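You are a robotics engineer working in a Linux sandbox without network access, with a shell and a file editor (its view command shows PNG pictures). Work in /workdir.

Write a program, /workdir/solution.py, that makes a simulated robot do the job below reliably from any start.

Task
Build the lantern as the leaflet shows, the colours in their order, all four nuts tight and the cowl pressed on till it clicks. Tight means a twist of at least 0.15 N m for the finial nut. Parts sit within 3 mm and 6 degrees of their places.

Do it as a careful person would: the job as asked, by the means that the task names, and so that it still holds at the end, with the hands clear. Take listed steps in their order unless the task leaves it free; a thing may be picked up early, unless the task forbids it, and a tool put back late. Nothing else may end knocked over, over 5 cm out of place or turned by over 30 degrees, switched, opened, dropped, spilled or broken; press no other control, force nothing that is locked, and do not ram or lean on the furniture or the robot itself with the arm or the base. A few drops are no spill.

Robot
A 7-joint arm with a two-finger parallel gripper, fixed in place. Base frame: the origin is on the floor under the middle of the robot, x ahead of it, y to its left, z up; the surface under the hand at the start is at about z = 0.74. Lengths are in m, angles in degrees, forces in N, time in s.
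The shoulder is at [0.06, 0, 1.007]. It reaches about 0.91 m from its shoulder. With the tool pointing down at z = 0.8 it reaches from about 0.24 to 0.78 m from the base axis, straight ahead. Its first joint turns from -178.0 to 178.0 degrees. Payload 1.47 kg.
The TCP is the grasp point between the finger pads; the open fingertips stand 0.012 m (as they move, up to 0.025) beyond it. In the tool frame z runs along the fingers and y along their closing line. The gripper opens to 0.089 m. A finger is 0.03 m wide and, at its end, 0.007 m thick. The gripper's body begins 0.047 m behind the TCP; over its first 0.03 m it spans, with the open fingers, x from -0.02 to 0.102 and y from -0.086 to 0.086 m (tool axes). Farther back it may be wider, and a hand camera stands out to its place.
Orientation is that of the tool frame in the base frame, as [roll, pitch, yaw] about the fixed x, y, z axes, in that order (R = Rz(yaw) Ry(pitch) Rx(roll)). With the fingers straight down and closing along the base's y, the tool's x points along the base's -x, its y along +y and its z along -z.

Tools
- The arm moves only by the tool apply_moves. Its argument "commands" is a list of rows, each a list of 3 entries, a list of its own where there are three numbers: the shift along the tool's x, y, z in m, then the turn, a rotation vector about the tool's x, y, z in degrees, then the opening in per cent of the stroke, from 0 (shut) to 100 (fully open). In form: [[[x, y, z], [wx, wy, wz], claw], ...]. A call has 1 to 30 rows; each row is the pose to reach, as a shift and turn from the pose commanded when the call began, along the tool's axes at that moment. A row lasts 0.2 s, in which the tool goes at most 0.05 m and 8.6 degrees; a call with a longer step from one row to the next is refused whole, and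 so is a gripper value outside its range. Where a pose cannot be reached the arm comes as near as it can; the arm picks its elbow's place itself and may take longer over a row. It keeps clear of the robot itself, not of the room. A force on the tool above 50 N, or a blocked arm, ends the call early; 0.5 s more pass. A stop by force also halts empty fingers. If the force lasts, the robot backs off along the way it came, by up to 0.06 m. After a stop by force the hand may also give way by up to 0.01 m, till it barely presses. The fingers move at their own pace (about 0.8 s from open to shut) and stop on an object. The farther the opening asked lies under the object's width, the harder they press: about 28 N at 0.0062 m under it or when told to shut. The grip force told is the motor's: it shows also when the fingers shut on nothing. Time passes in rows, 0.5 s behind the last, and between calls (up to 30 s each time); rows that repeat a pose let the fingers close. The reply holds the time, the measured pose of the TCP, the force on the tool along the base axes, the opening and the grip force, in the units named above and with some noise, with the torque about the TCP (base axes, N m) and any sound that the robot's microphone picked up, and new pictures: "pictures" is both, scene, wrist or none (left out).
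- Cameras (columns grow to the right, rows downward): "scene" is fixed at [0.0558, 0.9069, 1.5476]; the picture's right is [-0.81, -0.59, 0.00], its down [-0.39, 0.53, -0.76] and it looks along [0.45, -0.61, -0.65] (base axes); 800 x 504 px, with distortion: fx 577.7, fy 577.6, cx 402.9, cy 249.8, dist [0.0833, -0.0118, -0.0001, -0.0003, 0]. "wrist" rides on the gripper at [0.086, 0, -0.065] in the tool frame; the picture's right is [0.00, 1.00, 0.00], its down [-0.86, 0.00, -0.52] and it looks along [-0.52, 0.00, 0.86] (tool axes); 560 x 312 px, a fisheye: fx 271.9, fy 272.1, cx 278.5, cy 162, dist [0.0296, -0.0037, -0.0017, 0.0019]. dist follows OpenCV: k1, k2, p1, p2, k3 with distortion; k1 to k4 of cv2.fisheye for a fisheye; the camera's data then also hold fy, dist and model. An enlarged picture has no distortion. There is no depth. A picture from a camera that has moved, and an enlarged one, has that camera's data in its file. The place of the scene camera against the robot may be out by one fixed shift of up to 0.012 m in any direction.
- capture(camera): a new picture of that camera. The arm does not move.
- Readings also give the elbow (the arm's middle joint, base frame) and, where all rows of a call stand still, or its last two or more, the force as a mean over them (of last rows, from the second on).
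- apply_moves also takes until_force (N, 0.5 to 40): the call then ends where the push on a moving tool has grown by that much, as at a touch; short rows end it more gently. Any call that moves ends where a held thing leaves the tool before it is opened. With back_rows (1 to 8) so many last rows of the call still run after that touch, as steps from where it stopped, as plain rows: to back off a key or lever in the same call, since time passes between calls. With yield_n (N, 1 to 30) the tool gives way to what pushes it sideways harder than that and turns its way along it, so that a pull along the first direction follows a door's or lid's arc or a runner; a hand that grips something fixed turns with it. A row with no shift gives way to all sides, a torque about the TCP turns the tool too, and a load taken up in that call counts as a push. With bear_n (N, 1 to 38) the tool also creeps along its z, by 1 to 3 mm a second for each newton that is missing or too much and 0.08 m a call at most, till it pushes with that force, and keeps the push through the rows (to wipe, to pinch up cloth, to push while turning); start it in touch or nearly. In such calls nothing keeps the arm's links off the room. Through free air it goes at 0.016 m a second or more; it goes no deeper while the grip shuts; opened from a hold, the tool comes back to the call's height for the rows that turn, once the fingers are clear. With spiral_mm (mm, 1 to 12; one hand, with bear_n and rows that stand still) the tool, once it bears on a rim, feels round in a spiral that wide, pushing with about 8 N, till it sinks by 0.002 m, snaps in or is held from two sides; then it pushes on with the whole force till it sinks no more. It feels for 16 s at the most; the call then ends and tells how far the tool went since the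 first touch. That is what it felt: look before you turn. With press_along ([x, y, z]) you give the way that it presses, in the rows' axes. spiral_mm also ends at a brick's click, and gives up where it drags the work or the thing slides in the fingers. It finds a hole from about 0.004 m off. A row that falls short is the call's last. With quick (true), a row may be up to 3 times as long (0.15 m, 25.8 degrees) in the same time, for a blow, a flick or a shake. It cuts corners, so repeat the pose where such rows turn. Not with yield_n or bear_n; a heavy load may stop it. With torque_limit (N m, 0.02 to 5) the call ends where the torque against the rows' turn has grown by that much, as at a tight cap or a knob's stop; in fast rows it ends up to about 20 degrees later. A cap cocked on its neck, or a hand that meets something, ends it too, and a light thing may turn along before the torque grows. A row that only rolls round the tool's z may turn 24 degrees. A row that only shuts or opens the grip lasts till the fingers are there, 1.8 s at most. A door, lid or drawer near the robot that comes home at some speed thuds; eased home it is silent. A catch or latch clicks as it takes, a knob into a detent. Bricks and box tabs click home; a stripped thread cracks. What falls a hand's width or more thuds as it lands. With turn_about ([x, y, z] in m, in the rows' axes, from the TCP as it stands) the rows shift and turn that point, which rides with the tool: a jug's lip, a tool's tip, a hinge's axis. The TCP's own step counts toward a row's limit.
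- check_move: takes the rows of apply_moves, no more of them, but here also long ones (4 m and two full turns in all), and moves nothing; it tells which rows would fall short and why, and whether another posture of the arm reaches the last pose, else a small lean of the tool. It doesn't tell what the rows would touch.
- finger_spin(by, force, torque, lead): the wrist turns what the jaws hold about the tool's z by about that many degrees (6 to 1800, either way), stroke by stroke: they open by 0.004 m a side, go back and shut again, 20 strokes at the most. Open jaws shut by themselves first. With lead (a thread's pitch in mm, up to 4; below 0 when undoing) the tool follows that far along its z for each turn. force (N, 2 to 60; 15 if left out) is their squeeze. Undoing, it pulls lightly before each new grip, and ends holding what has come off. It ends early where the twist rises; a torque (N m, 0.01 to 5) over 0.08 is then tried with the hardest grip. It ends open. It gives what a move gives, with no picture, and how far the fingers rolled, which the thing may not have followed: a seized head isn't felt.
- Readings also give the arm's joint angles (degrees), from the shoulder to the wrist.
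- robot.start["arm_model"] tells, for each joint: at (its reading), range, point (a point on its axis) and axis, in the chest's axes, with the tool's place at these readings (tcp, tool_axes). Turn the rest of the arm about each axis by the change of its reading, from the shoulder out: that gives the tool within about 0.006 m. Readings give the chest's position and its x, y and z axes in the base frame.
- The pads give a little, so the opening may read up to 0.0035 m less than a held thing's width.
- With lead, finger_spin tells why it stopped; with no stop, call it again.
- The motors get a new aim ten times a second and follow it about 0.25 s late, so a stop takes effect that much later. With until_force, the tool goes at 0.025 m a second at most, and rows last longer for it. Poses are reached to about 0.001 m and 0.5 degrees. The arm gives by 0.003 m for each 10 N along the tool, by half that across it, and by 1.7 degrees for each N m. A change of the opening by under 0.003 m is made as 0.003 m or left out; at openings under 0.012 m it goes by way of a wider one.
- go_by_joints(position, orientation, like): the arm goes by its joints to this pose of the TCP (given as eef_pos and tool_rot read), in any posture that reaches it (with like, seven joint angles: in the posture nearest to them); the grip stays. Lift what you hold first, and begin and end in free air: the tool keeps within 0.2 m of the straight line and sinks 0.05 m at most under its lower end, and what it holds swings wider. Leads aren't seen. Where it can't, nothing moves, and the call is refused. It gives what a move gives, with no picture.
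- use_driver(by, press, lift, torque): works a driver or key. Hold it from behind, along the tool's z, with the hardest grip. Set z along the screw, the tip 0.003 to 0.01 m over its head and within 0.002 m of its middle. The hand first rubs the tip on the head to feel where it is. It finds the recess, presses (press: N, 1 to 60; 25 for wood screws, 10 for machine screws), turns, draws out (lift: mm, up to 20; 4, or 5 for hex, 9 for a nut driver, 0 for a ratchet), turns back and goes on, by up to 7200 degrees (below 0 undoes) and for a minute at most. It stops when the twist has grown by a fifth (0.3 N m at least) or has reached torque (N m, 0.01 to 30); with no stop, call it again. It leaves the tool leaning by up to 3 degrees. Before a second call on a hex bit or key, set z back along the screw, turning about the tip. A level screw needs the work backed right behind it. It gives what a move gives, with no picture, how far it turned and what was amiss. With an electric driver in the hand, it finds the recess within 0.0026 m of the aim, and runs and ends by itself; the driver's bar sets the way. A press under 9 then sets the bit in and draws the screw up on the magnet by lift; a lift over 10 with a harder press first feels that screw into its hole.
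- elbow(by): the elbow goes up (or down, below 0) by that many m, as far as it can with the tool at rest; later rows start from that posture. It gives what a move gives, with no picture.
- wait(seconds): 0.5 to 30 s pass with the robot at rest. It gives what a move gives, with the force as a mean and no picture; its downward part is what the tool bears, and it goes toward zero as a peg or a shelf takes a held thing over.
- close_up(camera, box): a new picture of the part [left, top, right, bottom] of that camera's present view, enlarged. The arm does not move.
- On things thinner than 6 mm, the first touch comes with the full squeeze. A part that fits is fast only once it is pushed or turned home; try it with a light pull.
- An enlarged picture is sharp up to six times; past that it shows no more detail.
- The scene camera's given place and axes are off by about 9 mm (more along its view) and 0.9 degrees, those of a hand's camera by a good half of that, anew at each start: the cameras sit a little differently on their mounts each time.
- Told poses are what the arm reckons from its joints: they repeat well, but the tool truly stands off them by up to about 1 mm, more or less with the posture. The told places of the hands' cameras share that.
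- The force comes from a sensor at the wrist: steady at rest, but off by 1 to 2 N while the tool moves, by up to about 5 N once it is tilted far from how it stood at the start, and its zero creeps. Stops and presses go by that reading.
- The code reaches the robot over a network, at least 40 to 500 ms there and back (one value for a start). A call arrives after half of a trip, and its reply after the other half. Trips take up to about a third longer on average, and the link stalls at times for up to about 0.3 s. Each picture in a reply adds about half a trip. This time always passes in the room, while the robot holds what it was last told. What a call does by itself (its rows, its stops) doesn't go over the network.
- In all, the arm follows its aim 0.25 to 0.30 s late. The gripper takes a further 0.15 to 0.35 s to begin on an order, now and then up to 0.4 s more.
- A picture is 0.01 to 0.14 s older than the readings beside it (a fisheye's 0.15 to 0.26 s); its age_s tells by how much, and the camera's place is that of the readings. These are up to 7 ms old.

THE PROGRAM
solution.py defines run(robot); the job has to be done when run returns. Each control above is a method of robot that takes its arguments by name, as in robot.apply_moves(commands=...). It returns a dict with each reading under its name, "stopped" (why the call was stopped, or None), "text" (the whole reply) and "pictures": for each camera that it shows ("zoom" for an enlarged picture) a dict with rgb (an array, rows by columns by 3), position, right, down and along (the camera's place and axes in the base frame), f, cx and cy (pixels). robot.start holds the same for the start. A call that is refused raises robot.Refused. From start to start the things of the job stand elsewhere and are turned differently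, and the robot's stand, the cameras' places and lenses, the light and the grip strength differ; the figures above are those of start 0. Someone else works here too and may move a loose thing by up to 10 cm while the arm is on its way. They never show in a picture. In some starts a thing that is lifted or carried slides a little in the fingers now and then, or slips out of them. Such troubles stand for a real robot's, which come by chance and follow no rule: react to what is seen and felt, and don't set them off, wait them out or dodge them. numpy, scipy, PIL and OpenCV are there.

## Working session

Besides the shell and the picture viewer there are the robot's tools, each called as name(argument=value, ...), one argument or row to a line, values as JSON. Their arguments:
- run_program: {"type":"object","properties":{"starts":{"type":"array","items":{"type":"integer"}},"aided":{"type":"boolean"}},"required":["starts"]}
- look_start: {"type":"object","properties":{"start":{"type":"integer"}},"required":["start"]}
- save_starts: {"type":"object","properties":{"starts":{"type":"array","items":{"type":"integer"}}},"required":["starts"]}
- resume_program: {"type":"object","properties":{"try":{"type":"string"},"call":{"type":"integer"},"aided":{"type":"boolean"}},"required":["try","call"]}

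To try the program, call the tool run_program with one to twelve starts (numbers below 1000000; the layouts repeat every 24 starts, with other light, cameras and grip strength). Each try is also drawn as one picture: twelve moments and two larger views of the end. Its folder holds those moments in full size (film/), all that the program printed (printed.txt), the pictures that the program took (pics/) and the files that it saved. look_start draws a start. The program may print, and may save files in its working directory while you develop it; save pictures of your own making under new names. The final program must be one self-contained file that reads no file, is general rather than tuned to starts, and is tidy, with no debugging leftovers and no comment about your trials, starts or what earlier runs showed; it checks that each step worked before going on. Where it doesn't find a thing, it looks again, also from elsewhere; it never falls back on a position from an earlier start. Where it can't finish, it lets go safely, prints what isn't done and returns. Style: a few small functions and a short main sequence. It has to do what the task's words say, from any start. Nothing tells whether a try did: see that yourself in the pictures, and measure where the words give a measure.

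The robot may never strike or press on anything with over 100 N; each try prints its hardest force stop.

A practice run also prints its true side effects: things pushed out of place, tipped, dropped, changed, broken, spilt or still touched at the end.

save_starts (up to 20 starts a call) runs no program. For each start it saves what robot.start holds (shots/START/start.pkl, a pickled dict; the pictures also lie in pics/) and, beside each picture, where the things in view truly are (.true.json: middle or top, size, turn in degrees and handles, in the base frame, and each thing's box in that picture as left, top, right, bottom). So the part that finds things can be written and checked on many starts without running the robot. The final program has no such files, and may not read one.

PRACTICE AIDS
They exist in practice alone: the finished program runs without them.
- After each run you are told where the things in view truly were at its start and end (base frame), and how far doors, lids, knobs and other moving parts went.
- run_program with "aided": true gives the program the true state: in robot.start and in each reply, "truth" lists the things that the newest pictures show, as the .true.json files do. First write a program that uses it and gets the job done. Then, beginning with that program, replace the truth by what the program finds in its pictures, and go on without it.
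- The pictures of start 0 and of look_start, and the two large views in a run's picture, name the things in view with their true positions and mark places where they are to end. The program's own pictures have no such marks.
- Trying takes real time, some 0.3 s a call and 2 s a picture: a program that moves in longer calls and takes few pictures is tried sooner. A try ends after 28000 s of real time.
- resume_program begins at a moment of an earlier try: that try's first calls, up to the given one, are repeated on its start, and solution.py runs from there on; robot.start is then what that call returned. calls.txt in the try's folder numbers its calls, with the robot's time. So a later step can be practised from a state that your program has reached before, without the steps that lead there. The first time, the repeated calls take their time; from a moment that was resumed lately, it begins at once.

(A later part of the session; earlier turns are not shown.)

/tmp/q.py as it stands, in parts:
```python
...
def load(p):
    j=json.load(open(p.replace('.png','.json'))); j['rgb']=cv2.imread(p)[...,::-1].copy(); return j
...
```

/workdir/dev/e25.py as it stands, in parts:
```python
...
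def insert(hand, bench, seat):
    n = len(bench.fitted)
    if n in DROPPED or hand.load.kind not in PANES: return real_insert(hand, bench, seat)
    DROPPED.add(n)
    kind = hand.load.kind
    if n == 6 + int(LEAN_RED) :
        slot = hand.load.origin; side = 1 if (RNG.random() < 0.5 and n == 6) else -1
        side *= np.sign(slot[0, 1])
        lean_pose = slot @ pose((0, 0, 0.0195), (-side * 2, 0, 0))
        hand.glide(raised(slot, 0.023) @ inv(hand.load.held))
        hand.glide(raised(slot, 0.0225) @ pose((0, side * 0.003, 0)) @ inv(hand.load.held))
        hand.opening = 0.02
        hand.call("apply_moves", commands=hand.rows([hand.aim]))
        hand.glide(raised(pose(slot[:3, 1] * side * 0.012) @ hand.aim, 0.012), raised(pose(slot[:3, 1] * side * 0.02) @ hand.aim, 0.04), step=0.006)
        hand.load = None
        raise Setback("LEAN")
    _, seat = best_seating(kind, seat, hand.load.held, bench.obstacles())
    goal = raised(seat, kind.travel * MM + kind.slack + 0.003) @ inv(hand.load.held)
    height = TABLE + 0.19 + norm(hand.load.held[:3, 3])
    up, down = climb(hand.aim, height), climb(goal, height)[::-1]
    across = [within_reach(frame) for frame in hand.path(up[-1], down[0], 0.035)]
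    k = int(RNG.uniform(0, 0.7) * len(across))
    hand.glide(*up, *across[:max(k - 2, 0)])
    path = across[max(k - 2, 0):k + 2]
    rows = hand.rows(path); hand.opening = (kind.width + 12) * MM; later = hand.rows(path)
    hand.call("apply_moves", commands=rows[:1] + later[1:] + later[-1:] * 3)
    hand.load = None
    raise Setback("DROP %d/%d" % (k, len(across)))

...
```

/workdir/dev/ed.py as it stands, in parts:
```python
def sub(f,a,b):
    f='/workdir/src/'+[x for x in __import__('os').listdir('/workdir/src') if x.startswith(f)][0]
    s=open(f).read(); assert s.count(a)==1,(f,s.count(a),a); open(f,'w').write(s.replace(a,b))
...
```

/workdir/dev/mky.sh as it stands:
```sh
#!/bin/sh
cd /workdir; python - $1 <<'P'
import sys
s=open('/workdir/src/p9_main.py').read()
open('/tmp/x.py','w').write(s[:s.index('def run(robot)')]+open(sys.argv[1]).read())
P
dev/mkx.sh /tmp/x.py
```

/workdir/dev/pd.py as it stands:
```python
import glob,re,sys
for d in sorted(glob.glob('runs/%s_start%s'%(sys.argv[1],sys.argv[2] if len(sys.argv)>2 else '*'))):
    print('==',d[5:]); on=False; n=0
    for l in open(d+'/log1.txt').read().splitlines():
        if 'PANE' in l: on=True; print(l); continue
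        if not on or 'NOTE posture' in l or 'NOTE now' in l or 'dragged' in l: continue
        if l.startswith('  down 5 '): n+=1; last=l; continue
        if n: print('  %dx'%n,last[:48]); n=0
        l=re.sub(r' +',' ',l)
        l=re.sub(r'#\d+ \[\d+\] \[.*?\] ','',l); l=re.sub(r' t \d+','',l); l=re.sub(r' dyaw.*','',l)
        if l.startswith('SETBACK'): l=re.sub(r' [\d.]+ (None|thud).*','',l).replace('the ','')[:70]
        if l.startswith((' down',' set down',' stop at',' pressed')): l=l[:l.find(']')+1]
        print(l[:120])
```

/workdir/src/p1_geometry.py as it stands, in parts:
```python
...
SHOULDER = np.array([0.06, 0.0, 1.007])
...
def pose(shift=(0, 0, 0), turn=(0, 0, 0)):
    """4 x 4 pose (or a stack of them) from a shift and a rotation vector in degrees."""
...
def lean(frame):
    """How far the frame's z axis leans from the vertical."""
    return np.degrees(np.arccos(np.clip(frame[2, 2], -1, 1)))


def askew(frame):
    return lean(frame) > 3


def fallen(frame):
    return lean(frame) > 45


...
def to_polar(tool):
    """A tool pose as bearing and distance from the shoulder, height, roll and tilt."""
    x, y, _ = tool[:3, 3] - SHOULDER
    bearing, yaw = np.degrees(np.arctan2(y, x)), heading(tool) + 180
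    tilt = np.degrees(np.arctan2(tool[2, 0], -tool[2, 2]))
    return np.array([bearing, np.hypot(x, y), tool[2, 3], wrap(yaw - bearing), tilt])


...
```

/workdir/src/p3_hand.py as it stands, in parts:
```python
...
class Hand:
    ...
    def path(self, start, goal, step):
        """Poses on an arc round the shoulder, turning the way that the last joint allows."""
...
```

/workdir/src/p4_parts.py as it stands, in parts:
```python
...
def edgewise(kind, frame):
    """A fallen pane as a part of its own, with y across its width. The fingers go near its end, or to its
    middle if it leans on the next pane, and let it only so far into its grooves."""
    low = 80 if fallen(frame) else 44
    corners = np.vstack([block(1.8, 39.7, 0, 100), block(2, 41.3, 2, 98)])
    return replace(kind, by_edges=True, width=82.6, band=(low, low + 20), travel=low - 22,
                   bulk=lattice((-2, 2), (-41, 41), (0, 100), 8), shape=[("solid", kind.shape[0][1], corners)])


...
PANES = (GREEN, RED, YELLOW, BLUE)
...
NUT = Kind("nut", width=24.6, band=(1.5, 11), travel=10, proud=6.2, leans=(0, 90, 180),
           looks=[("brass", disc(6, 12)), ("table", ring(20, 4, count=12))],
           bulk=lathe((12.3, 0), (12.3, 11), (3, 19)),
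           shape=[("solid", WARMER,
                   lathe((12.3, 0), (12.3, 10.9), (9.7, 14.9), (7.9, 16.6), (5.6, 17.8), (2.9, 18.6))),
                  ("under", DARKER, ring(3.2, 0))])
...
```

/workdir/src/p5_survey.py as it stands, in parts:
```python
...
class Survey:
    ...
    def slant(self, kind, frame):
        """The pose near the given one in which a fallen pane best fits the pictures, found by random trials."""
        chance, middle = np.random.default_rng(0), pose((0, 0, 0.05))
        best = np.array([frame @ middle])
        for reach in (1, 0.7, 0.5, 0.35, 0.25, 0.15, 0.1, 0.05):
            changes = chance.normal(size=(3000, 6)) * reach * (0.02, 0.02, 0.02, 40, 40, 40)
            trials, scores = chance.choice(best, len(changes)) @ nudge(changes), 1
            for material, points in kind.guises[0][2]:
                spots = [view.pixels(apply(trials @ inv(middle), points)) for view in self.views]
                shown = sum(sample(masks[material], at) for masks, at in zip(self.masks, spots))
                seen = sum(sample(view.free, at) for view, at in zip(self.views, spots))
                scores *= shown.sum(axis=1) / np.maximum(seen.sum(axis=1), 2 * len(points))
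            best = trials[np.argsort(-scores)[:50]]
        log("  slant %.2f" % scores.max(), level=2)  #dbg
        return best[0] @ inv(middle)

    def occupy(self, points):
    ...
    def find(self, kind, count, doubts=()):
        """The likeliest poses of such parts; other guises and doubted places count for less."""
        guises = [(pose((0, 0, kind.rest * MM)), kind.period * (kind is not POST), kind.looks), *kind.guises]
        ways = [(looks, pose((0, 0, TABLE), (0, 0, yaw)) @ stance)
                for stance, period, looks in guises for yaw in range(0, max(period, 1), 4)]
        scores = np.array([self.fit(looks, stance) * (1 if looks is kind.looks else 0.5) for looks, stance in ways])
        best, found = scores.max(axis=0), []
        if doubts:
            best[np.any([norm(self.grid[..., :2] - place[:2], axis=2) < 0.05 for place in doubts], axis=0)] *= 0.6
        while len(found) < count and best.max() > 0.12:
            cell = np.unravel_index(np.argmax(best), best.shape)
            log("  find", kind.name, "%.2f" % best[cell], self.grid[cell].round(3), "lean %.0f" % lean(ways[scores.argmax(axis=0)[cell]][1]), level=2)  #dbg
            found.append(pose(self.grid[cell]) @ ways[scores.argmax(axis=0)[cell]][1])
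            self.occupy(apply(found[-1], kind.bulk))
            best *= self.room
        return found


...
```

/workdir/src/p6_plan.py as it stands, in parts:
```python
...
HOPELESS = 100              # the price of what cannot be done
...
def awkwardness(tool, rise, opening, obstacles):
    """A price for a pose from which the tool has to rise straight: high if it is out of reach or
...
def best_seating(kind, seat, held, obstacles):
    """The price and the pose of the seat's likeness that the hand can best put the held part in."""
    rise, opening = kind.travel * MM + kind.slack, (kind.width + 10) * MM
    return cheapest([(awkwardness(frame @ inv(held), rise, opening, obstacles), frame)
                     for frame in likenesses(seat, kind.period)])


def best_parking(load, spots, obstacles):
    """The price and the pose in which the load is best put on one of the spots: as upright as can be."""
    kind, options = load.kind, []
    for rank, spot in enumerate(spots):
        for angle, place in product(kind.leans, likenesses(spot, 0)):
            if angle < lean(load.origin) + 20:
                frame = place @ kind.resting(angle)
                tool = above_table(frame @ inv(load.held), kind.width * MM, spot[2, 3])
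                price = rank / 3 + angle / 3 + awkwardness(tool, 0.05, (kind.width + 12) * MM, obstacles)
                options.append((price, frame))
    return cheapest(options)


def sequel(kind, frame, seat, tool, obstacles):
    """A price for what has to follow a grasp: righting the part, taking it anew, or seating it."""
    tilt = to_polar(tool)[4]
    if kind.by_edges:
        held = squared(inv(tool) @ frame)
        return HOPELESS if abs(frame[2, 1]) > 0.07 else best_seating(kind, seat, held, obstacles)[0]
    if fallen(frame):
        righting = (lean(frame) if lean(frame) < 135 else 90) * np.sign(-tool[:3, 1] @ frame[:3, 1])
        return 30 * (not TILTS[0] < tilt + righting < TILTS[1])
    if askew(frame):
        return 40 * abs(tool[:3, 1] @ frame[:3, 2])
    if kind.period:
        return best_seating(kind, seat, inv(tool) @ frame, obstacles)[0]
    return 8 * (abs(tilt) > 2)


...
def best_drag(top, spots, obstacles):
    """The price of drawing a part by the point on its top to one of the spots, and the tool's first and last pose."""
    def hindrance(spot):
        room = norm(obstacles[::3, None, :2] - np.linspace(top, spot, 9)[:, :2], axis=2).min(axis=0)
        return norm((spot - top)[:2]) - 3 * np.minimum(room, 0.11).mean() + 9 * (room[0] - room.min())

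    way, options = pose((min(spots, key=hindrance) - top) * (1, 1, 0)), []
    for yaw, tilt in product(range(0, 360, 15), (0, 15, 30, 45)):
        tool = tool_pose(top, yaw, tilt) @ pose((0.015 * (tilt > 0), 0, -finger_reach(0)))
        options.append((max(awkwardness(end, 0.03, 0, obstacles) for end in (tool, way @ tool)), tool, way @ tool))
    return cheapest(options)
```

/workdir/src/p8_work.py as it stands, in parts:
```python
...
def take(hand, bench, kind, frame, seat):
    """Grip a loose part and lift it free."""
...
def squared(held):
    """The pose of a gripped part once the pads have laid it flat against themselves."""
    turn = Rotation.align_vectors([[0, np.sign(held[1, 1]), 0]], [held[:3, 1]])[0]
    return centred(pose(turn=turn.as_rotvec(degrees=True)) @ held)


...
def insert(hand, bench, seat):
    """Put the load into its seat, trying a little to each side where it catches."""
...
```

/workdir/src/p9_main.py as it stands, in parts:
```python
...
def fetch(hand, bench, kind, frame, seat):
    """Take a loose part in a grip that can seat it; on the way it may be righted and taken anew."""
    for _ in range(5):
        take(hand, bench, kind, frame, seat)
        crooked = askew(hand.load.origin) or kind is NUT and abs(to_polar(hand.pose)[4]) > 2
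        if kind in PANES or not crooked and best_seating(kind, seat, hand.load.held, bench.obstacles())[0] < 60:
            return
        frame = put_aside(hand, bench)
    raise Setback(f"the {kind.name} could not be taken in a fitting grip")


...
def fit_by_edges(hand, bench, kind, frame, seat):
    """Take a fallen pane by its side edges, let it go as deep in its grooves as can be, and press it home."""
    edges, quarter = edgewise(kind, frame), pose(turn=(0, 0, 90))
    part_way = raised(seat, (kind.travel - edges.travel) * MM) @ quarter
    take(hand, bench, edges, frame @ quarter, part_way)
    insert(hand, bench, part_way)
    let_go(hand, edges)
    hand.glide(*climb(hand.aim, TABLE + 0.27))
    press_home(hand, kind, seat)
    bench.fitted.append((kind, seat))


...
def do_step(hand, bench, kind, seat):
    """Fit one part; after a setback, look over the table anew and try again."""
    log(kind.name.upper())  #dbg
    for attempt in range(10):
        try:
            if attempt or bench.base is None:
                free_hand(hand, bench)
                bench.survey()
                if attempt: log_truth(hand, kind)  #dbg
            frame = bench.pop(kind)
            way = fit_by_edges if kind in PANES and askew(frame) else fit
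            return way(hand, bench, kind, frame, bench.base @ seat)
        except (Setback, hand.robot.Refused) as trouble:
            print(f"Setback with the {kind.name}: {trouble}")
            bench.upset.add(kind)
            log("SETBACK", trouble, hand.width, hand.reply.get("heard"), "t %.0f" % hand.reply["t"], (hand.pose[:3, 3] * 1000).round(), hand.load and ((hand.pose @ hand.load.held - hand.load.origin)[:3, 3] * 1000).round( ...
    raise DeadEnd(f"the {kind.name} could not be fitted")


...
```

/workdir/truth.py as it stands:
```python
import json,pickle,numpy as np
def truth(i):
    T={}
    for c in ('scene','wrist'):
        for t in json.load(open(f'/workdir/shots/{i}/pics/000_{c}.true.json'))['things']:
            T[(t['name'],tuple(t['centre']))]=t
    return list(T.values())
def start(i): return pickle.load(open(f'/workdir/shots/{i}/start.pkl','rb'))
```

```bash
cd /workdir && cat dev/p5.py dev/p4.py dev/lib.py dev/ed.py; python dev/p5.py 060 | tail -20; python dev/pd.py 060 | head -150
```

```text
import sys,time,json,re; sys.path.insert(0,'/workdir/dev')
from lib import *
G=load('12345678'); globals().update({k:v for k,v in G.items() if not k.startswith('__') and k not in('load','views')})
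Q=pose(turn=(0,0,90)); ims=[]
for d in sorted(glob.glob('runs/%s_*'%sys.argv[1])):
    V=views(G,d[5:]); seen=set(); L=open(d+'/log1.txt').read()
    for i,v in enumerate(V):
        for what,name,frame,sup in v.rec['fits']:
            if what=='inspect' and 'pane' in name and lean(frame)>45 and name not in seen:
                seen.add(name); kind=[k for k in PANES if k.name==name][0]
                vs=V[i-8:i]; assert all(w.picture.get('model')=='fisheye' for w in vs)
                tr=re.findall(r"TRUTH \[\('%s', (\[.*?\]), (\d+)"%name,L[:L.index('inspect #%d '%i)])
                t=time.time(); s=Survey(vs,np.array([0.45,0.3,0.74])); msg=[]; G['log']=lambda *a,**k: msg.append(a)
                f0=s.find(kind,1)
                if not f0 or not tr: print(d[-2:],name,'none'); continue
                f1=s.slant(kind,f0[0]); e=edgewise(kind,f1); t=time.time()-t
                w,sup2,f2=recognise(V[i:i+2],e,f1@Q)
                c=lambda f: ((apply(f,np.array([[0,0,.05]]))[0]-eval(tr[-1][0]))*1000).round()
                print(d[-2:],name[:3],msg[0][2],c(f0[0]),'l%.0f'%lean(f0[0]),msg[1][0],c(f1),'->',c(f2),'%.2f'%sup2,'lean %.0f/%s side %.0f'%(lean(f2),tr[-1][1],np.degrees(np.arcsin(f2[2,1]))),'%.0fs'%t)
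                im=overlay(G,v,e.shape,f2,scale=240,crop=45,gamma=0.7); cv2.putText(im,'%s %.2f'%(d[-2:],sup2),(3,14),0,0.5,(255,255,255),1); ims.append(im)
W=5; H=(len(ims)+W-1)//W; M=np.zeros((H*240,W*240,3),np.uint8)
for k,im in enumerate(ims): im=im[:240,:240]; M[k//W*240:k//W*240+im.shape[0],k%W*240:k%W*240+im.shape[1]]=im
cv2.imwrite('v/panes.png',M[...,::-1])
import sys,time,json; sys.path.insert(0,'/workdir/dev')
from lib import *
G=load('12345678'); globals().update({k:v for k,v in G.items() if not k.startswith('__') and k not in('load','views')})
Q=pose(turn=(0,0,90))
for bx,by in ((0.5,0.25),(0.6,0.1),(0.55,0.3),(0.65,0.2)):
  base=pose((bx,by,0.74))
  for n in range(6,10):
    kind,seat=STEPS[n]; fitted=[(k,base@s) for k,s in STEPS[:n]]
    obs=np.vstack([apply(f,k.bulk) for k,f in [(BASE,base)]+fitted])
    row=[]
    for yaw in (0,45,90,135):
        frame=pose((0.5,-0.05,0.74),(0,0,yaw))@pose((0,0.05,0.002),(90,0,0))
        e=edgewise(kind,frame); pw=raised(base@seat,(kind.travel-e.travel)*MM)@Q
        price,y,t,like=best_grasp(e,frame@Q,pw,obs)
        tool=grasp(e,like,y,t); held=squared(inv(tool)@like); sp,s=best_seating(e,pw,held,obs)
        st=s@inv(held)
        row.append("%.0f(t%d seat %.0f r%.0f t%.0f room %.0f reach %.0f)"%(price,t,sp,*to_polar(st)[3:],clearance(st,0.0926,obs)*1e3,overreach(raised(st,0.078))*1e3))
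    print(bx,by,kind.name[:3],' '.join(row[::2]))
import glob,pickle,sys,numpy as np,cv2
sys.path.insert(0,'/workdir')
from mont import mont
from truth import truth,start
REMASK=True
def load(parts='1234'):
    G={'__name__':'sol'}
    fs=sorted(glob.glob('/workdir/src/p[%s]_*.py'%parts))
    for f in fs[:1]+['/workdir/src/p0_debug.py']+fs[1:]:
        exec(compile(open(f).read(),f,'exec'),G)
    G['log']=lambda *a,**k: None
    return G
def views(G,run,fix=None):
    out=[]
    for v in pickle.load(open(f'/workdir/runs/{run}/views.pkl','rb')):
        if v['picture'].get('model')!='fisheye' and v['picture']['f']>610:
            v['picture']=G['shrunk'](v['picture'],600); v['free']=cv2.resize(v['free'].astype(np.float32),v['picture']['rgb'].shape[1::-1],interpolation=cv2.INTER_AREA)
        w=G['View'](v['picture'],v['frame'] if fix is None else G['camera_pose'](v['picture'])@fix); w.free=v['free'].astype(np.float32); w.tool=v['tool']; w.rec=v
        if REMASK:
            w.free[:]=1; m=7 if v['picture'].get('model')=='fisheye' else 0.5
            for box in G['finger_boxes'](v['width']): w.cover(G['apply'](w.tool,G['lattice'](*np.add(box,(-m,m)),step=15)))
        out.append(w)
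    return out
def overlay(G,view,shape,frame,scale=1.0,gamma=0.6,crop=None):
    im=(255*(view.rgb/255.)**gamma).astype(np.uint8)
    P,N,C=G['edge_points'](view,shape,frame); S=view.pixels(G['apply'](frame,P)); off,found=G['nearest_edges'](view,S,N,C,2)
    seen=view.sees(S); o=np.zeros(2)
    if crop:
        lo=np.maximum(S.min(0)-crop,0).astype(int); hi=(S.max(0)+crop).astype(int); im=im[lo[1]:hi[1],lo[0]:hi[0]]; o=lo
        scale=scale/max(im.shape[:2]) if scale>10 else scale
    im=cv2.resize(im,None,fx=scale,fy=scale,interpolation=cv2.INTER_AREA if scale<1 else cv2.INTER_CUBIC)
    for s,f,d,v in zip(S,found,off,seen):
        if not np.isfinite(s).all() or abs(s).max()>5000: continue
        c=(0,255,0) if f and abs(d)<1.5 else (255,0,0) if v else (0,0,255)
        cv2.circle(im,tuple(np.round(((s-o+.5)*scale-.5)*16).astype(int)),14,c,-1,cv2.LINE_AA,4)
    return im
def sub(f,a,b):
    f='/workdir/src/'+[x for x in __import__('os').listdir('/workdir/src') if x.startswith(f)][0]
    s=open(f).read(); assert s.count(a)==1,(f,s.count(a),a); open(f,'w').write(s.replace(a,b))
def between(f,a,b,new):
    f='/workdir/src/'+[x for x in __import__('os').listdir('/workdir/src') if x.startswith(f)][0]
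    s=open(f).read(); i=s.index(a); j=s.index(b,i) if b else len(s); open(f,'w').write(s[:i]+new+s[j:])
90 red 0.35 [-2.  1.  0.] l90   slant 0.82 [ 0. -1.  2.] -> [-1. -0. -2.] 0.92 lean 90/90 side -0 2s
90 yel 0.23 [-5.  4.  6.] l90   slant 0.71 [-2.  1.  1.] -> [-1.  0. -0.] 0.57 lean 58/58 side -0 2s
90 blu 0.30 [ 0.  1. -6.] l90   slant 0.80 [-2.  3. -1.] -> [-0.  0.  0.] 0.73 lean 88/92 side -27 2s
91 red 0.45 [-1. -2.  0.] l90   slant 0.95 [-0.  1. -1.] -> [ 1. -1. -1.] 0.87 lean 90/90 side 0 2s
91 yel 0.21 [-29.   5. -37.] l90   slant 0.70 [1. 0. 2.] -> [-0.  0.  0.] 0.76 lean 90/90 side 67 2s
91 blu 0.28 [-1.  0.  4.] l90   slant 0.65 [-0.  3.  3.] -> [ 0. -0.  0.] 0.78 lean 95/95 side -7 2s
92 red 0.37 [1. 0. 0.] l90   slant 0.81 [ 3.  1. -2.] -> [ 0. -1. -0.] 0.84 lean 90/90 side -1 2s
92 yel 0.27 [-3.  1. 14.] l90   slant 0.76 [-1.  3.  4.] -> [ 0. -1. -1.] 0.83 lean 92/92 side -23 1s
92 blu 0.30 [-1.  0.  3.] l90   slant 0.74 [ 2. -0. -3.] -> [-0.  0.  0.] 0.71 lean 95/94 side 12 2s
93 red 0.31 [ 4.  0. -2.] l90   slant 0.74 [ 1. -1.  4.] -> [-1. -1. -1.] 0.77 lean 90/90 side 23 2s
93 yellow pane none
93 blu 0.29 [-7.  4. -6.] l90   slant 1.00 [ 0. -0.  0.] -> [ 0.  0. -1.] 0.93 lean 67/113 side -0 2s
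94 gre 0.24 [  7.  16. -34.] l90   slant 0.79 [-2.  0.  2.] -> [ 0.  0. -2.] 0.88 lean 90/90 side -56 2s
94 yel 0.20 [  2.  33. -34.] l90   slant 0.77 [ 0. -0.  0.] -> [ 1. -0.  0.] 0.48 lean 168/12 side 0 2s
94 blu 0.40 [ 2.  1. -4.] l90   slant 0.97 [-2. -2.  5.] -> [ 1. -1.  0.] 0.77 lean 86/94 side -2 2s
== 060_start90
GREEN PANE
 inspect sup 0.78 err [-0.1 -0.8 0.4] tilt 0/0
 grasp price 2.0 roll 42 tilt 5 lean 0
 near sup 0.60 err [-0.3 -1.2 0.5] tilt 0/0
SETBACK LEAN
 TRUTH [('green pane', [0.594, 0.407, 0.816], 31)]
 inspect sup 0.73 err [ 0.4 -0.2 -0.8] tilt 31/31
 grasp price 16.4 roll -48 tilt 5 lean 31
 near sup 0.64 err [ 0.1 -0.4 -1.4] tilt 31/30
 seat price 4.9 [ 27.35 0.55 0.9 62.59 -25.71]
 down 6 [ 0.2 0.5 19.4 0. -0. 0.1]
 down 12 [ 0.4 1.2 18.3 -0.1 -0.1 0.2]
 hold sup 0.75 err [-0.2 -1.1 -1. ] tilt 0/0
 held change [ 0.4 0.2 -0.5 0.1 -0.1 -0. ] 0.0827
 down 6 [ 0. -0.5 -7.9 0. -0. 0. ]
 stop at -0.2 [-0.3, 0.1, 0.9]
 pressed -0.2 [0.1, 0.0, 3.1]
 DONE
RED PANE
 inspect sup 0.73 err [-0. -0.3 0.4] tilt 0/0
 grasp price 17.5 roll 48 tilt 30 lean 0
 near sup 0.60 err [-1.1 -0.3 0.5] tilt 0/0
SETBACK DROP 1/6
 TRUTH [('red pane', [0.653, 0.378, 0.813], 90)]
 inspect sup 0.65 err [ 1.7 8.1 -10.6] tilt 90/0
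 grasp price 135.4 roll 55 tilt 20 lean 0
SETBACK hand cannot get at red pane
 TRUTH [('red pane', [0.653, 0.378, 0.813], 90)]
 inspect sup 0.64 err [ 1.7 8.1 -10.6] tilt 90/0
 grasp price 135.4 roll 55 tilt 20 lean 0
SETBACK hand cannot get at red pane
 TRUTH [('red pane', [0.653, 0.378, 0.813], 90)]
 inspect sup 0.33 err [28.6 9.1 1. ] tilt 90/35
 grasp price 20.6 roll -33 tilt 25 lean 35
 near sup 0.03 err [66.7 12.9 40. ] tilt 90/35
SETBACK red pane has been moved
 TRUTH [('red pane', [0.616, 0.375, 0.774], 90)]
 inspect sup 0.28 err [-2.4 10. 3. ] tilt 90/95
SETBACK red pane is not where it was seen
 LOST the red pane could not be fitted
YELLOW PANE
 inspect sup 0.57 err [ 0.3 -0.5 0.4] tilt 0/0
 grasp price 0.2 roll 39 tilt 0 lean 0
 near sup 0.48 err [-0.2 -1. 0.4] tilt 0/0
SETBACK DROP 4/11
 TRUTH [('yellow pane', [0.555, 0.328, 0.768], 58)]
 inspect sup 0.32 err [2.9 8.8 8. ] tilt 58/80
SETBACK yellow pane is not where it was seen
 TRUTH [('yellow pane', [0.555, 0.328, 0.768], 58)]
 inspect sup 0.09 err [ 17.2 69.8 -26.5] tilt 58/98
SETBACK yellow pane is not where it was seen
 TRUTH [('yellow pane', [0.555, 0.328, 0.768], 58)]
 inspect sup 0.04 err [ 8.7 -0.7 7.4] tilt 58/89
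SETBACK yellow pane is not where it was seen
 TRUTH [('yellow pane', [0.555, 0.328, 0.768], 58)]
 inspect sup 0.19 err [1.3 8.2 8.6] tilt 58/80
SETBACK yellow pane is not where it was seen
 LOST the yellow pane could not be fitted
BLUE PANE
 inspect sup 0.76 err [ 0.2 -0.6 0.4] tilt 0/0
 grasp price 3.6 roll 45 tilt 15 lean 0
 near sup 0.47 err [0.1 1.1 0.4] tilt 0/0
SETBACK DROP 0/7
 TRUTH [('blue pane', [0.506, 0.323, 0.762], 92)]
 inspect sup 0.22 err [-30.9 11.9 -24. ] tilt 92/86
SETBACK blue pane is not where it was seen
 TRUTH [('blue pane', [0.506, 0.323, 0.762], 92)]
 inspect sup 0.22 err [-1.1 -3.8 12.6] tilt 92/89
SETBACK blue pane is not where it was seen
 TRUTH [('blue pane', [0.506, 0.323, 0.762], 92)]
 inspect sup 0.36 err [-0.1 -0.6 0.8] tilt 92/90
SETBACK blue pane is not where it was seen
 TRUTH [('blue pane', [0.506, 0.323, 0.762], 92)]
 inspect sup 0.27 err [-0.9 -1.3 3.2] tilt 92/88
SETBACK blue pane is not where it was seen
 LOST the blue pane could not be fitted
== 060_start91
GREEN PANE
 inspect sup 0.73 err [-0.2 -0.8 0. ] tilt 0/0
 grasp price 0.9 roll 57 tilt 0 lean 0
 near sup 0.51 err [-0. -0.4 -0.1] tilt 0/0
SETBACK LEAN
 TRUTH [('green pane', [0.489, 0.434, 0.816], 31)]
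 inspect sup 0.90 err [ 0.1 0.3 -0.6] tilt 31/31
 grasp price 10.7 roll -32 tilt -15 lean 31
 near sup 0.32 err [ 0.1 0.8 -0.7] tilt 31/31
 seat price 2.2 [33.39 0.53 0.9 56.58 15.57]
 down 6 [ 0.3 0.5 -8.5 0.2 -0. 0.1]
 stop at 0.5 [-0.4, -0.3, 0.9]
 pressed 0.5 [-0.2, 0.1, 3.3]
 DONE
RED PANE
 inspect sup 0.78 err [0. 0.1 0. ] tilt 0/0
 grasp price 1.4 roll 62 tilt 0 lean 0
 near sup 0.62 err [ 0.1 -0.6 0. ] tilt 0/0
SETBACK DROP 1/6
 TRUTH [('red pane', [0.639, 0.37, 0.742], 90)]
 inspect sup 0.91 err [ 0.6 -0.9 -0.5] tilt 90/90
 grasp price 131.2 roll -69 tilt 25 lean 90
 drag 0.8 [32.49 0.69 0.77 -2.49 0. ] [0.013 0.002]
SETBACK hand cannot get at red pane
 TRUTH [('red pane', [0.652, 0.372, 0.742], 90)]
 inspect sup 0.92 err [-0.2 -0.1 -0.9] tilt 90/90
 grasp price 131.0 roll 111 tilt -10 lean 90
 drag 0.8 [32.14 0.7 0.77 -2.14 0. ] [ 0. -0.001]
SETBACK hand cannot get at red pane
 TRUTH [('red pane', [0.652, 0.373, 0.742], 90)]
 inspect sup 0.90 err [ 0.1 -0.7 -0.6] tilt 90/90
 grasp price 130.6 roll 103 tilt -20 lean 90
 drag 1.1 [32.16 0.7 0.77 -2.16 0. ] [ 0. -0.001]
SETBACK hand cannot get at red pane
 TRUTH [('red pane', [0.653, 0.373, 0.742], 90)]
 inspect sup 0.89 err [-0.1 -0.6 -0.7] tilt 90/90
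 grasp price 130.7 roll 111 tilt -10 lean 90
 drag 1.5 [32.13 0.7 0.77 -2.13 0. ] [-0.001 -0.002]
SETBACK hand cannot get at red pane
 LOST the red pane could not be fitted
YELLOW PANE
 inspect sup 0.80 err [ 0.1 -0.3 0. ] tilt 0/0
 grasp price 0.4 roll 54 tilt 0 lean 0
 near sup 0.52 err [ 0.5 0.3 -0.1] tilt 0/0
SETBACK DROP 3/14
 TRUTH [('yellow pane', [0.423, 0.303, 0.779], 90)]
 inspect sup 0.19 err [-17.5 4.1 -34. ] tilt 90/91
SETBACK yellow pane is not where it was seen
 TRUTH [('yellow pane', [0.423, 0.303, 0.779], 90)]
 inspect sup 0.18 err [19.8 43.7 23. ] tilt 90/0
SETBACK yellow pane is not where it was seen
 TRUTH [('yellow pane', [0.423, 0.303, 0.779], 90)]
 inspect sup 0.14 err [-44. -45.9 -20.1] tilt 90/92
SETBACK yellow pane is not where it was seen
 TRUTH [('yellow pane', [0.423, 0.303, 0.779], 90)]
 inspect sup 0.14 err [-17.1 4.4 -34. ] tilt 90/90
SETBACK yellow pane is not where it was seen
 LOST the yellow pane could not be fitted
BLUE PANE
 inspect sup 0.63 err [3.6 0.8 0. ] tilt 4/0
 grasp price 0.7 roll 60 tilt 0 lean 0
 near sup 0.53 err [3.4 0.9 0. ] tilt 4/0
SETBACK DROP 2/7
 TRUTH [('blue pane', [0.503, 0.356, 0.77], 95)]
 inspect sup 0.78 err [ 0.5 -0.4 -0.1] tilt 95/95
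 grasp price 135.1 roll -58 tilt 30 lean 85
 drag 4.2 [38.72 0.57 0.81 36.28 0. ] [0.149 0.015]
SETBACK hand cannot get at blue pane
 TRUTH [('blue pane', [0.548, 0.37, 0.77], 99)]
 inspect sup 0.79 err [ 0.2 -0.5 -0.2] tilt 99/99
 grasp price 124.5 roll 88 tilt 0 lean 81
 drag 1.9 [37.42 0.62 0.81 22.58 15. ] [0.104 0.001]Traceback (most recent call last):
  File "/workdir/dev/pd.py", line 13, in <module>
    print(l[:120])
    ~~~~~^^^^^^^^^
BrokenPipeError: [Errno 32] Broken pipe
```

View /workdir/v/panes.png

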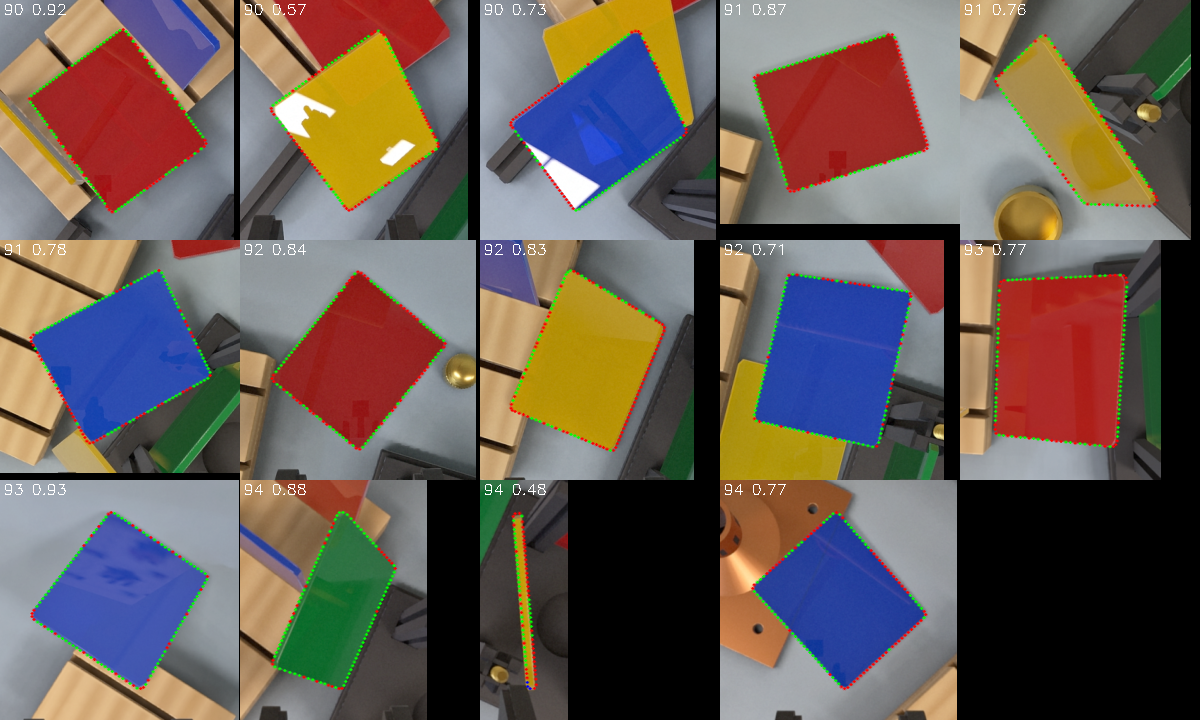

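```bash
cd /workdir && cp -r src /tmp/src_c0 && python - <<'P'
import sys; sys.path.insert(0,'/workdir/dev')
from ed import *
sub('p5','''            found.append(pose(self.grid[cell]) @ ways[scores.argmax(axis=0)[cell]][1])
''','''            frame = pose(self.grid[cell]) @ ways[scores.argmax(axis=0)[cell]][1]
            found.append(self.slant(kind, frame) if kind in PANES and fallen(frame) else frame)
''')
sub('p5','''        return best[0] @ inv(middle)
''','''        return best[0] @ pose(turn=(180 * (best[0, 2, 2] < 0), 0, 0)) @ inv(middle)
''')
sub('p4','''    return replace(kind, by_edges=True, width=82.6, band=(low, low + 20), travel=low - 22,
''','''    return replace(kind, by_edges=True, width=82.6, band=(low, low + 20), travel=low - 22, leans=(90,),
''')
sub('p6','''            if angle < lean(load.origin) + 20:
''','''            if angle < lean(load.origin) + 20 or kind.by_edges:
''')
sub('p6','''        held = squared(inv(tool) @ frame)
        return HOPELESS if abs(frame[2, 1]) > 0.07 else best_seating(kind, seat, held, obstacles)[0]
''','''        seating = best_seating(kind, seat, squared(inv(tool) @ frame), obstacles)[0]
        return HOPELESS if abs(frame[2, 1]) > 0.07 else min(seating, 60)
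''')
sub('p9','''        crooked = askew(hand.load.origin) or kind is NUT and abs(to_polar(hand.pose)[4]) > 2
''','''        crooked = askew(hand.load.origin) and not kind.by_edges or kind is NUT and abs(to_polar(hand.pose)[4]) > 2
''')
sub('p9','''    edges, quarter = edgewise(kind, frame), pose(turn=(0, 0, 90))
''','''    edges, quarter = edgewise(kind, frame), pose(turn=(0, 0, -np.copysign(90, frame[2, 1])))
''')
sub('p9','''    take(hand, bench, edges, frame @ quarter, part_way)
''','''    fetch(hand, bench, edges, frame @ quarter, part_way)
''')
sub('p9','''kind in PANES and askew(frame) else fit''','''kind in PANES and lean(frame) > 20 else fit''')
P
python dev/p4.py; grep -h calibrated runs/059_*/log1.txt | sed 's/.*\] 0\.[0-9]* //' 
```

```text
0.5 0.25 gre 16(t-30 seat 13 r58 t60 room 7 reach -246) 16(t-30 seat 13 r58 t60 room 7 reach -246)
0.5 0.25 red 24(t-30 seat 20 r-28 t60 room 6 reach -319) 23(t-30 seat 20 r-28 t60 room 6 reach -319)
0.5 0.25 yel 16(t-30 seat 12 r67 t60 room 7 reach -249) 15(t-30 seat 12 r67 t60 room 7 reach -249)
0.5 0.25 blu 17(t60 seat 10 r-31 t-30 room 6 reach -63) 22(t-30 seat 19 r-34 t60 room 6 reach -386)
0.6 0.1 gre 16(t-30 seat 12 r76 t60 room 7 reach -144) 28(t60 seat 10 r73 t-30 room 6 reach -53)
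0.6 0.1 red 28(t-30 seat 24 r-10 t60 room 6 reach -293) 60(t0 seat 162 r170 t-90 room -14 reach -291)
0.6 0.1 yel 16(t-30 seat 12 r86 t60 room 7 reach -118) 28(t60 seat 10 r83 t-30 room 6 reach -92)
0.6 0.1 blu 17(t60 seat 10 r-11 t-30 room 6 reach -11) 28(t60 seat 10 r-11 t-30 room 6 reach -11)
0.55 0.3 gre 16(t-30 seat 13 r56 t60 room 7 reach -188) 16(t-30 seat 13 r56 t60 room 7 reach -188)
0.55 0.3 red 23(t-30 seat 20 r-30 t60 room 6 reach -249) 23(t-30 seat 20 r-30 t60 room 6 reach -249)
0.55 0.3 yel 16(t-30 seat 12 r64 t60 room 7 reach -201) 15(t-30 seat 12 r64 t60 room 7 reach -201)
0.55 0.3 blu 19(t60 seat 12 r145 t-30 room 6 reach -241) 21(t-30 seat 18 r-35 t60 room 6 reach -316)
0.65 0.2 gre 16(t-30 seat 12 r69 t60 room 7 reach -103) 15(t-30 seat 12 r69 t60 room 7 reach -103)
0.65 0.2 red 26(t-30 seat 23 r-18 t60 room 6 reach -215) 26(t-30 seat 23 r-18 t60 room 6 reach -215)
0.65 0.2 yel 16(t-30 seat 12 r77 t60 room 7 reach -96) 15(t-30 seat 12 r77 t60 room 7 reach -96)
0.65 0.2 blu 26(t-30 seat 22 r-21 t60 room 6 reach -302) 25(t-30 seat 22 r-21 t60 room 6 reach -302)grep: runs/059_*/log1.txt: No such file or directory
```

```bash
cd /workdir && python - <<'P'
import sys; sys.path.insert(0,'/workdir/dev')
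from ed import *
sub('p6','''        return norm((spot - top)[:2]) - 3 * np.minimum(room, 0.11).mean() + 9 * (room[0] - room.min())
''','''        way = norm((spot - top)[:2]) * (1 + 150 * np.maximum(0.055 - room, 0).mean())
        return way - 30 * min(room[-1], 0.085) + 3 * max(abs(norm((spot - SHOULDER)[:2]) - 0.5), 0.1)
''')
sub('p6','''    way, options = pose((min(spots, key=hindrance) - top) * (1, 1, 0)), []
''','''    shift, options = pose((min(spots, key=hindrance) - top) * (1, 1, 0)), []
''')
sub('p6','''        options.append((max(awkwardness(end, 0.03, 0, obstacles) for end in (tool, way @ tool)), tool, way @ tool))
''','''        ends = tool, shift @ tool
        options.append((max(awkwardness(end, 0.03, 0, obstacles) for end in ends), *ends))
''')
s=open('/workdir/dev/e25.py').read()
s=s.replace("if n == 6 + int(LEAN_RED) :","if False:")
open('/workdir/dev/e26.py','w').write(s)
P
dev/mky.sh dev/e26.py && echo ok
```

```text
ok
```

run_program(
  starts=[90,91,92,93],
  aided=true,
)

```text
start 90: the program ran to its end; ended at 2225 s after 1154 calls; force stops 0; side effects: lantern red was dropped, not set down; lantern blue was dropped, not set down; lantern yellow was dropped, not set down; lantern green was dropped, not set down; picture: runs/061_start90/film.png
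truly, at the start (base frame, m): candle socket middle [0.407, 0.152, 0.75], turned -177.0 degrees; votive candle middle [0.438, -0.269, 0.767], turned 115.0 degrees; corner post middle [0.638, 0.039, 0.818], turned -89.0 degrees; blue pane middle [0.673, 0.39, 0.802], turned -103.0 degrees; corner post middle [0.639, -0.021, 0.818], turned -89.0 degrees; yellow pane middle [0.575, 0.412, 0.802], turned -103.0 degrees; corner post middle [0.64, -0.081, 0.818], turned -89.0 degrees; red pane middle [0.722, 0.379, 0.802], turned -103.0 degrees; corner post middle [0.641, -0.141, 0.818], turned -89.0 degrees; green pane middle [0.624, 0.401, 0.802], turned -103.0 degrees; lantern roof middle [0.591, 0.592, 0.766], turned 118.0 degrees; finial nut middle [0.672, 0.132, 0.749], turned -159.0 degrees; finial nut middle [0.498, 0.044, 0.749], turned -163.0 degrees; finial nut middle [0.425, -0.061, 0.749], turned 34.0 degrees; finial nut middle [0.754, -0.079, 0.749], turned -44.0 degrees; chimney cowl middle [0.448, -0.121, 0.753], turned 114.0 degrees
truly, at the end (base frame, m): candle socket middle [0.407, 0.152, 0.75], turned -177.0 degrees; votive candle middle [0.438, -0.269, 0.767], turned 115.0 degrees; corner post middle [0.348, 0.286, 0.812], turned -27.0 degrees; blue pane middle [0.499, 0.122, 0.781], turned 179.0 degrees; corner post middle [0.435, 0.328, 0.807], turned 113.0 degrees; yellow pane middle [0.587, 0.198, 0.746], turned 89.0 degrees; corner post middle [0.389, 0.2, 0.807], turned 116.0 degrees; red pane middle [0.591, 0.229, 0.742], turned -17.0 degrees; corner post middle [0.475, 0.241, 0.807], turned 28.0 degrees; green pane middle [0.596, 0.336, 0.762], turned 69.0 degrees; lantern roof middle [0.591, 0.592, 0.766], turned 118.0 degrees; finial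 nut middle [0.672, 0.132, 0.749], turned -159.0 degrees; finial nut middle [0.498, 0.044, 0.749], turned -163.0 degrees; finial nut middle [0.425, -0.061, 0.749], turned 34.0 degrees; finial nut middle [0.754, -0.079, 0.749], turned -44.0 degrees; chimney cowl middle [0.448, -0.121, 0.753], turned 114.0 degrees

start 91: the program ran to its end; ended at 1956 s after 931 calls; force stops 0; side effects: lantern yellow was dropped, not set down; lantern red was dropped, not set down; lantern green was dropped, not set down; lantern blue was dropped, not set down; picture: runs/061_start91/film.png
truly, at the start (base frame, m): candle socket middle [0.364, 0.28, 0.75], turned -35.0 degrees; votive candle middle [0.413, 0.04, 0.767], turned -161.0 degrees; corner post middle [0.614, 0.113, 0.818], turned -102.0 degrees; blue pane middle [0.508, 0.439, 0.802], turned -76.0 degrees; corner post middle [0.602, 0.054, 0.818], turned -102.0 degrees; yellow pane middle [0.411, 0.414, 0.802], turned -76.0 degrees; corner post middle [0.59, -0.004, 0.818], turned -102.0 degrees; red pane middle [0.557, 0.451, 0.802], turned -76.0 degrees; corner post middle [0.578, -0.063, 0.818], turned -102.0 degrees; green pane middle [0.46, 0.427, 0.802], turned -76.0 degrees; lantern roof middle [0.495, 0.627, 0.766], turned -100.0 degrees; finial nut middle [0.312, -0.033, 0.749], turned 127.0 degrees; finial nut middle [0.623, 0.191, 0.749], turned -100.0 degrees; finial nut middle [0.532, -0.178, 0.749], turned 47.0 degrees; finial nut middle [0.692, -0.201, 0.749], turned 1.0 degrees; chimney cowl middle [0.444, -0.138, 0.753], turned 165.0 degrees
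truly, at the end (base frame, m): candle socket middle [0.364, 0.28, 0.75], turned -35.0 degrees; votive candle middle [0.413, 0.04, 0.767], turned -161.0 degrees; corner post middle [0.567, 0.173, 0.807], turned -136.0 degrees; blue pane middle [0.452, 0.248, 0.742], turned -2.0 degrees; corner post middle [0.636, 0.239, 0.807], turned 131.0 degrees; yellow pane middle [0.71, 0.248, 0.753], turned 129.0 degrees; corner post middle [0.634, 0.104, 0.807], turned 133.0 degrees; red pane middle [0.795, 0.106, 0.742], turned -129.0 degrees; corner post middle [0.703, 0.17, 0.812], turned -121.0 degrees; green pane middle [0.468, 0.394, 0.774], turned -72.0 degrees; lantern roof middle [0.495, 0.627, 0.766], turned -100.0 degrees; finial nut middle [0.312, -0.033, 0.749], turned 127.0 degrees; finial nut middle [0.729, 0.14, 0.749], turned -55.0 degrees; finial nut middle [0.532, -0.178, 0.749], turned 47.0 degrees; finial nut middle [0.692, -0.201, 0.749], turned 1.0 degrees; chimney cowl middle [0.444, -0.138, 0.753], turned 165.0 degrees

start 92: the program ran to its end; ended at 1504 s after 699 calls; force stops 0; side effects: lantern green was dropped, not set down; lantern blue was dropped, not set down; lantern yellow was dropped, not set down; lantern red was dropped, not set down; picture: runs/061_start92/film.png
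truly, at the start (base frame, m): candle socket middle [0.827, -0.072, 0.75], turned 79.0 degrees; votive candle middle [0.468, 0.04, 0.767], turned -96.0 degrees; corner post middle [0.611, -0.057, 0.818], turned -82.0 degrees; blue pane middle [0.634, 0.313, 0.802], turned -85.0 degrees; corner post middle [0.619, -0.117, 0.818], turned -82.0 degrees; yellow pane middle [0.534, 0.305, 0.802], turned -85.0 degrees; corner post middle [0.627, -0.176, 0.818], turned -82.0 degrees; red pane middle [0.684, 0.317, 0.802], turned -85.0 degrees; corner post middle [0.635, -0.236, 0.818], turned -82.0 degrees; green pane middle [0.584, 0.309, 0.802], turned -85.0 degrees; lantern roof middle [0.637, 0.525, 0.766], turned -54.0 degrees; finial nut middle [0.743, 0.135, 0.749], turned -17.0 degrees; finial nut middle [0.466, -0.075, 0.749], turned -39.0 degrees; finial nut middle [0.525, -0.101, 0.749], turned 5.0 degrees; finial nut middle [0.507, -0.354, 0.749], turned 82.0 degrees; chimney cowl middle [0.441, -0.339, 0.753], turned -9.0 degrees
truly, at the end (base frame, m): candle socket middle [0.827, -0.072, 0.75], turned 79.0 degrees; votive candle middle [0.468, 0.04, 0.767], turned -96.0 degrees; corner post middle [0.669, 0.148, 0.807], turned -11.0 degrees; blue pane middle [0.618, 0.144, 0.778], turned -11.0 degrees; corner post middle [0.649, 0.054, 0.807], turned -10.0 degrees; yellow pane middle [0.602, 0.064, 0.809], turned 168.0 degrees; corner post middle [0.573, 0.167, 0.807], turned -11.0 degrees; red pane middle [0.658, 0.101, 0.809], turned -102.0 degrees; corner post middle [0.555, 0.073, 0.807], turned -102.0 degrees; green pane middle [0.542, 0.279, 0.774], turned -100.0 degrees; lantern roof middle [0.637, 0.525, 0.766], turned -54.0 degrees; finial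 nut middle [0.743, 0.135, 0.749], turned -17.0 degrees; finial nut middle [0.466, -0.075, 0.749], turned -39.0 degrees; finial nut middle [0.525, -0.101, 0.749], turned 5.0 degrees; finial nut middle [0.507, -0.354, 0.749], turned 82.0 degrees; chimney cowl middle [0.441, -0.339, 0.753], turned -9.0 degrees

start 93: the program ran to its end; ended at 2002 s after 1098 calls; force stops 0; side effects: lantern yellow was dropped, not set down; lantern blue was dropped, not set down; lantern green was dropped, not set down; lantern red was dropped, not set down; picture: runs/061_start93/film.png
truly, at the start (base frame, m): candle socket middle [0.203, 0.702, 0.75], turned -82.0 degrees; votive candle middle [0.462, 0.433, 0.767], turned -70.0 degrees; corner post middle [0.427, 0.55, 0.818], turned 6.0 degrees; blue pane middle [0.014, 0.595, 0.802], turned -9.0 degrees; corner post middle [0.487, 0.555, 0.818], turned 6.0 degrees; yellow pane middle [-0.001, 0.496, 0.802], turned -9.0 degrees; corner post middle [0.547, 0.561, 0.818], turned 6.0 degrees; red pane middle [0.022, 0.644, 0.802], turned -9.0 degrees; corner post middle [0.606, 0.567, 0.818], turned 6.0 degrees; green pane middle [0.006, 0.546, 0.802], turned -9.0 degrees; lantern roof middle [-0.215, 0.51, 0.766], turned 58.0 degrees; finial nut middle [0.481, 0.692, 0.749], turned -66.0 degrees; finial nut middle [0.391, 0.383, 0.749], turned -99.0 degrees; finial nut middle [0.317, 0.421, 0.749], turned 98.0 degrees; finial nut middle [0.534, 0.345, 0.749], turned -31.0 degrees; chimney cowl middle [0.239, 0.361, 0.753], turned -29.0 degrees
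truly, at the end (base frame, m): candle socket middle [0.213, 0.714, 0.75], turned -63.0 degrees; votive candle middle [0.462, 0.433, 0.767], turned -70.0 degrees; corner post middle [0.153, 0.548, 0.807], turned 90.0 degrees; blue pane middle [-0.346, 0.371, 0.742], turned 45.0 degrees; corner post middle [0.248, 0.548, 0.807], turned 90.0 degrees; yellow pane middle [0.249, 0.501, 0.809], turned -90.0 degrees; corner post middle [0.152, 0.452, 0.807], turned 90.0 degrees; red pane middle [0.197, 0.651, 0.742], turned -96.0 degrees; corner post middle [0.248, 0.452, 0.807], turned 88.0 degrees; green pane middle [0.09, 0.582, 0.762], turned 169.0 degrees; lantern roof middle [-0.215, 0.51, 0.766], turned 58.0 degrees; finial nut middle [0.481, 0.692, 0.749], turned -66.0 degrees; finial nut middle [0.391, 0.383, 0.749], turned -99.0 degrees; finial nut middle [0.317, 0.421, 0.749], turned 98.0 degrees; finial nut middle [0.534, 0.345, 0.749], turned -31.0 degrees; chimney cowl middle [0.239, 0.361, 0.753], turned -29.0 degrees
```

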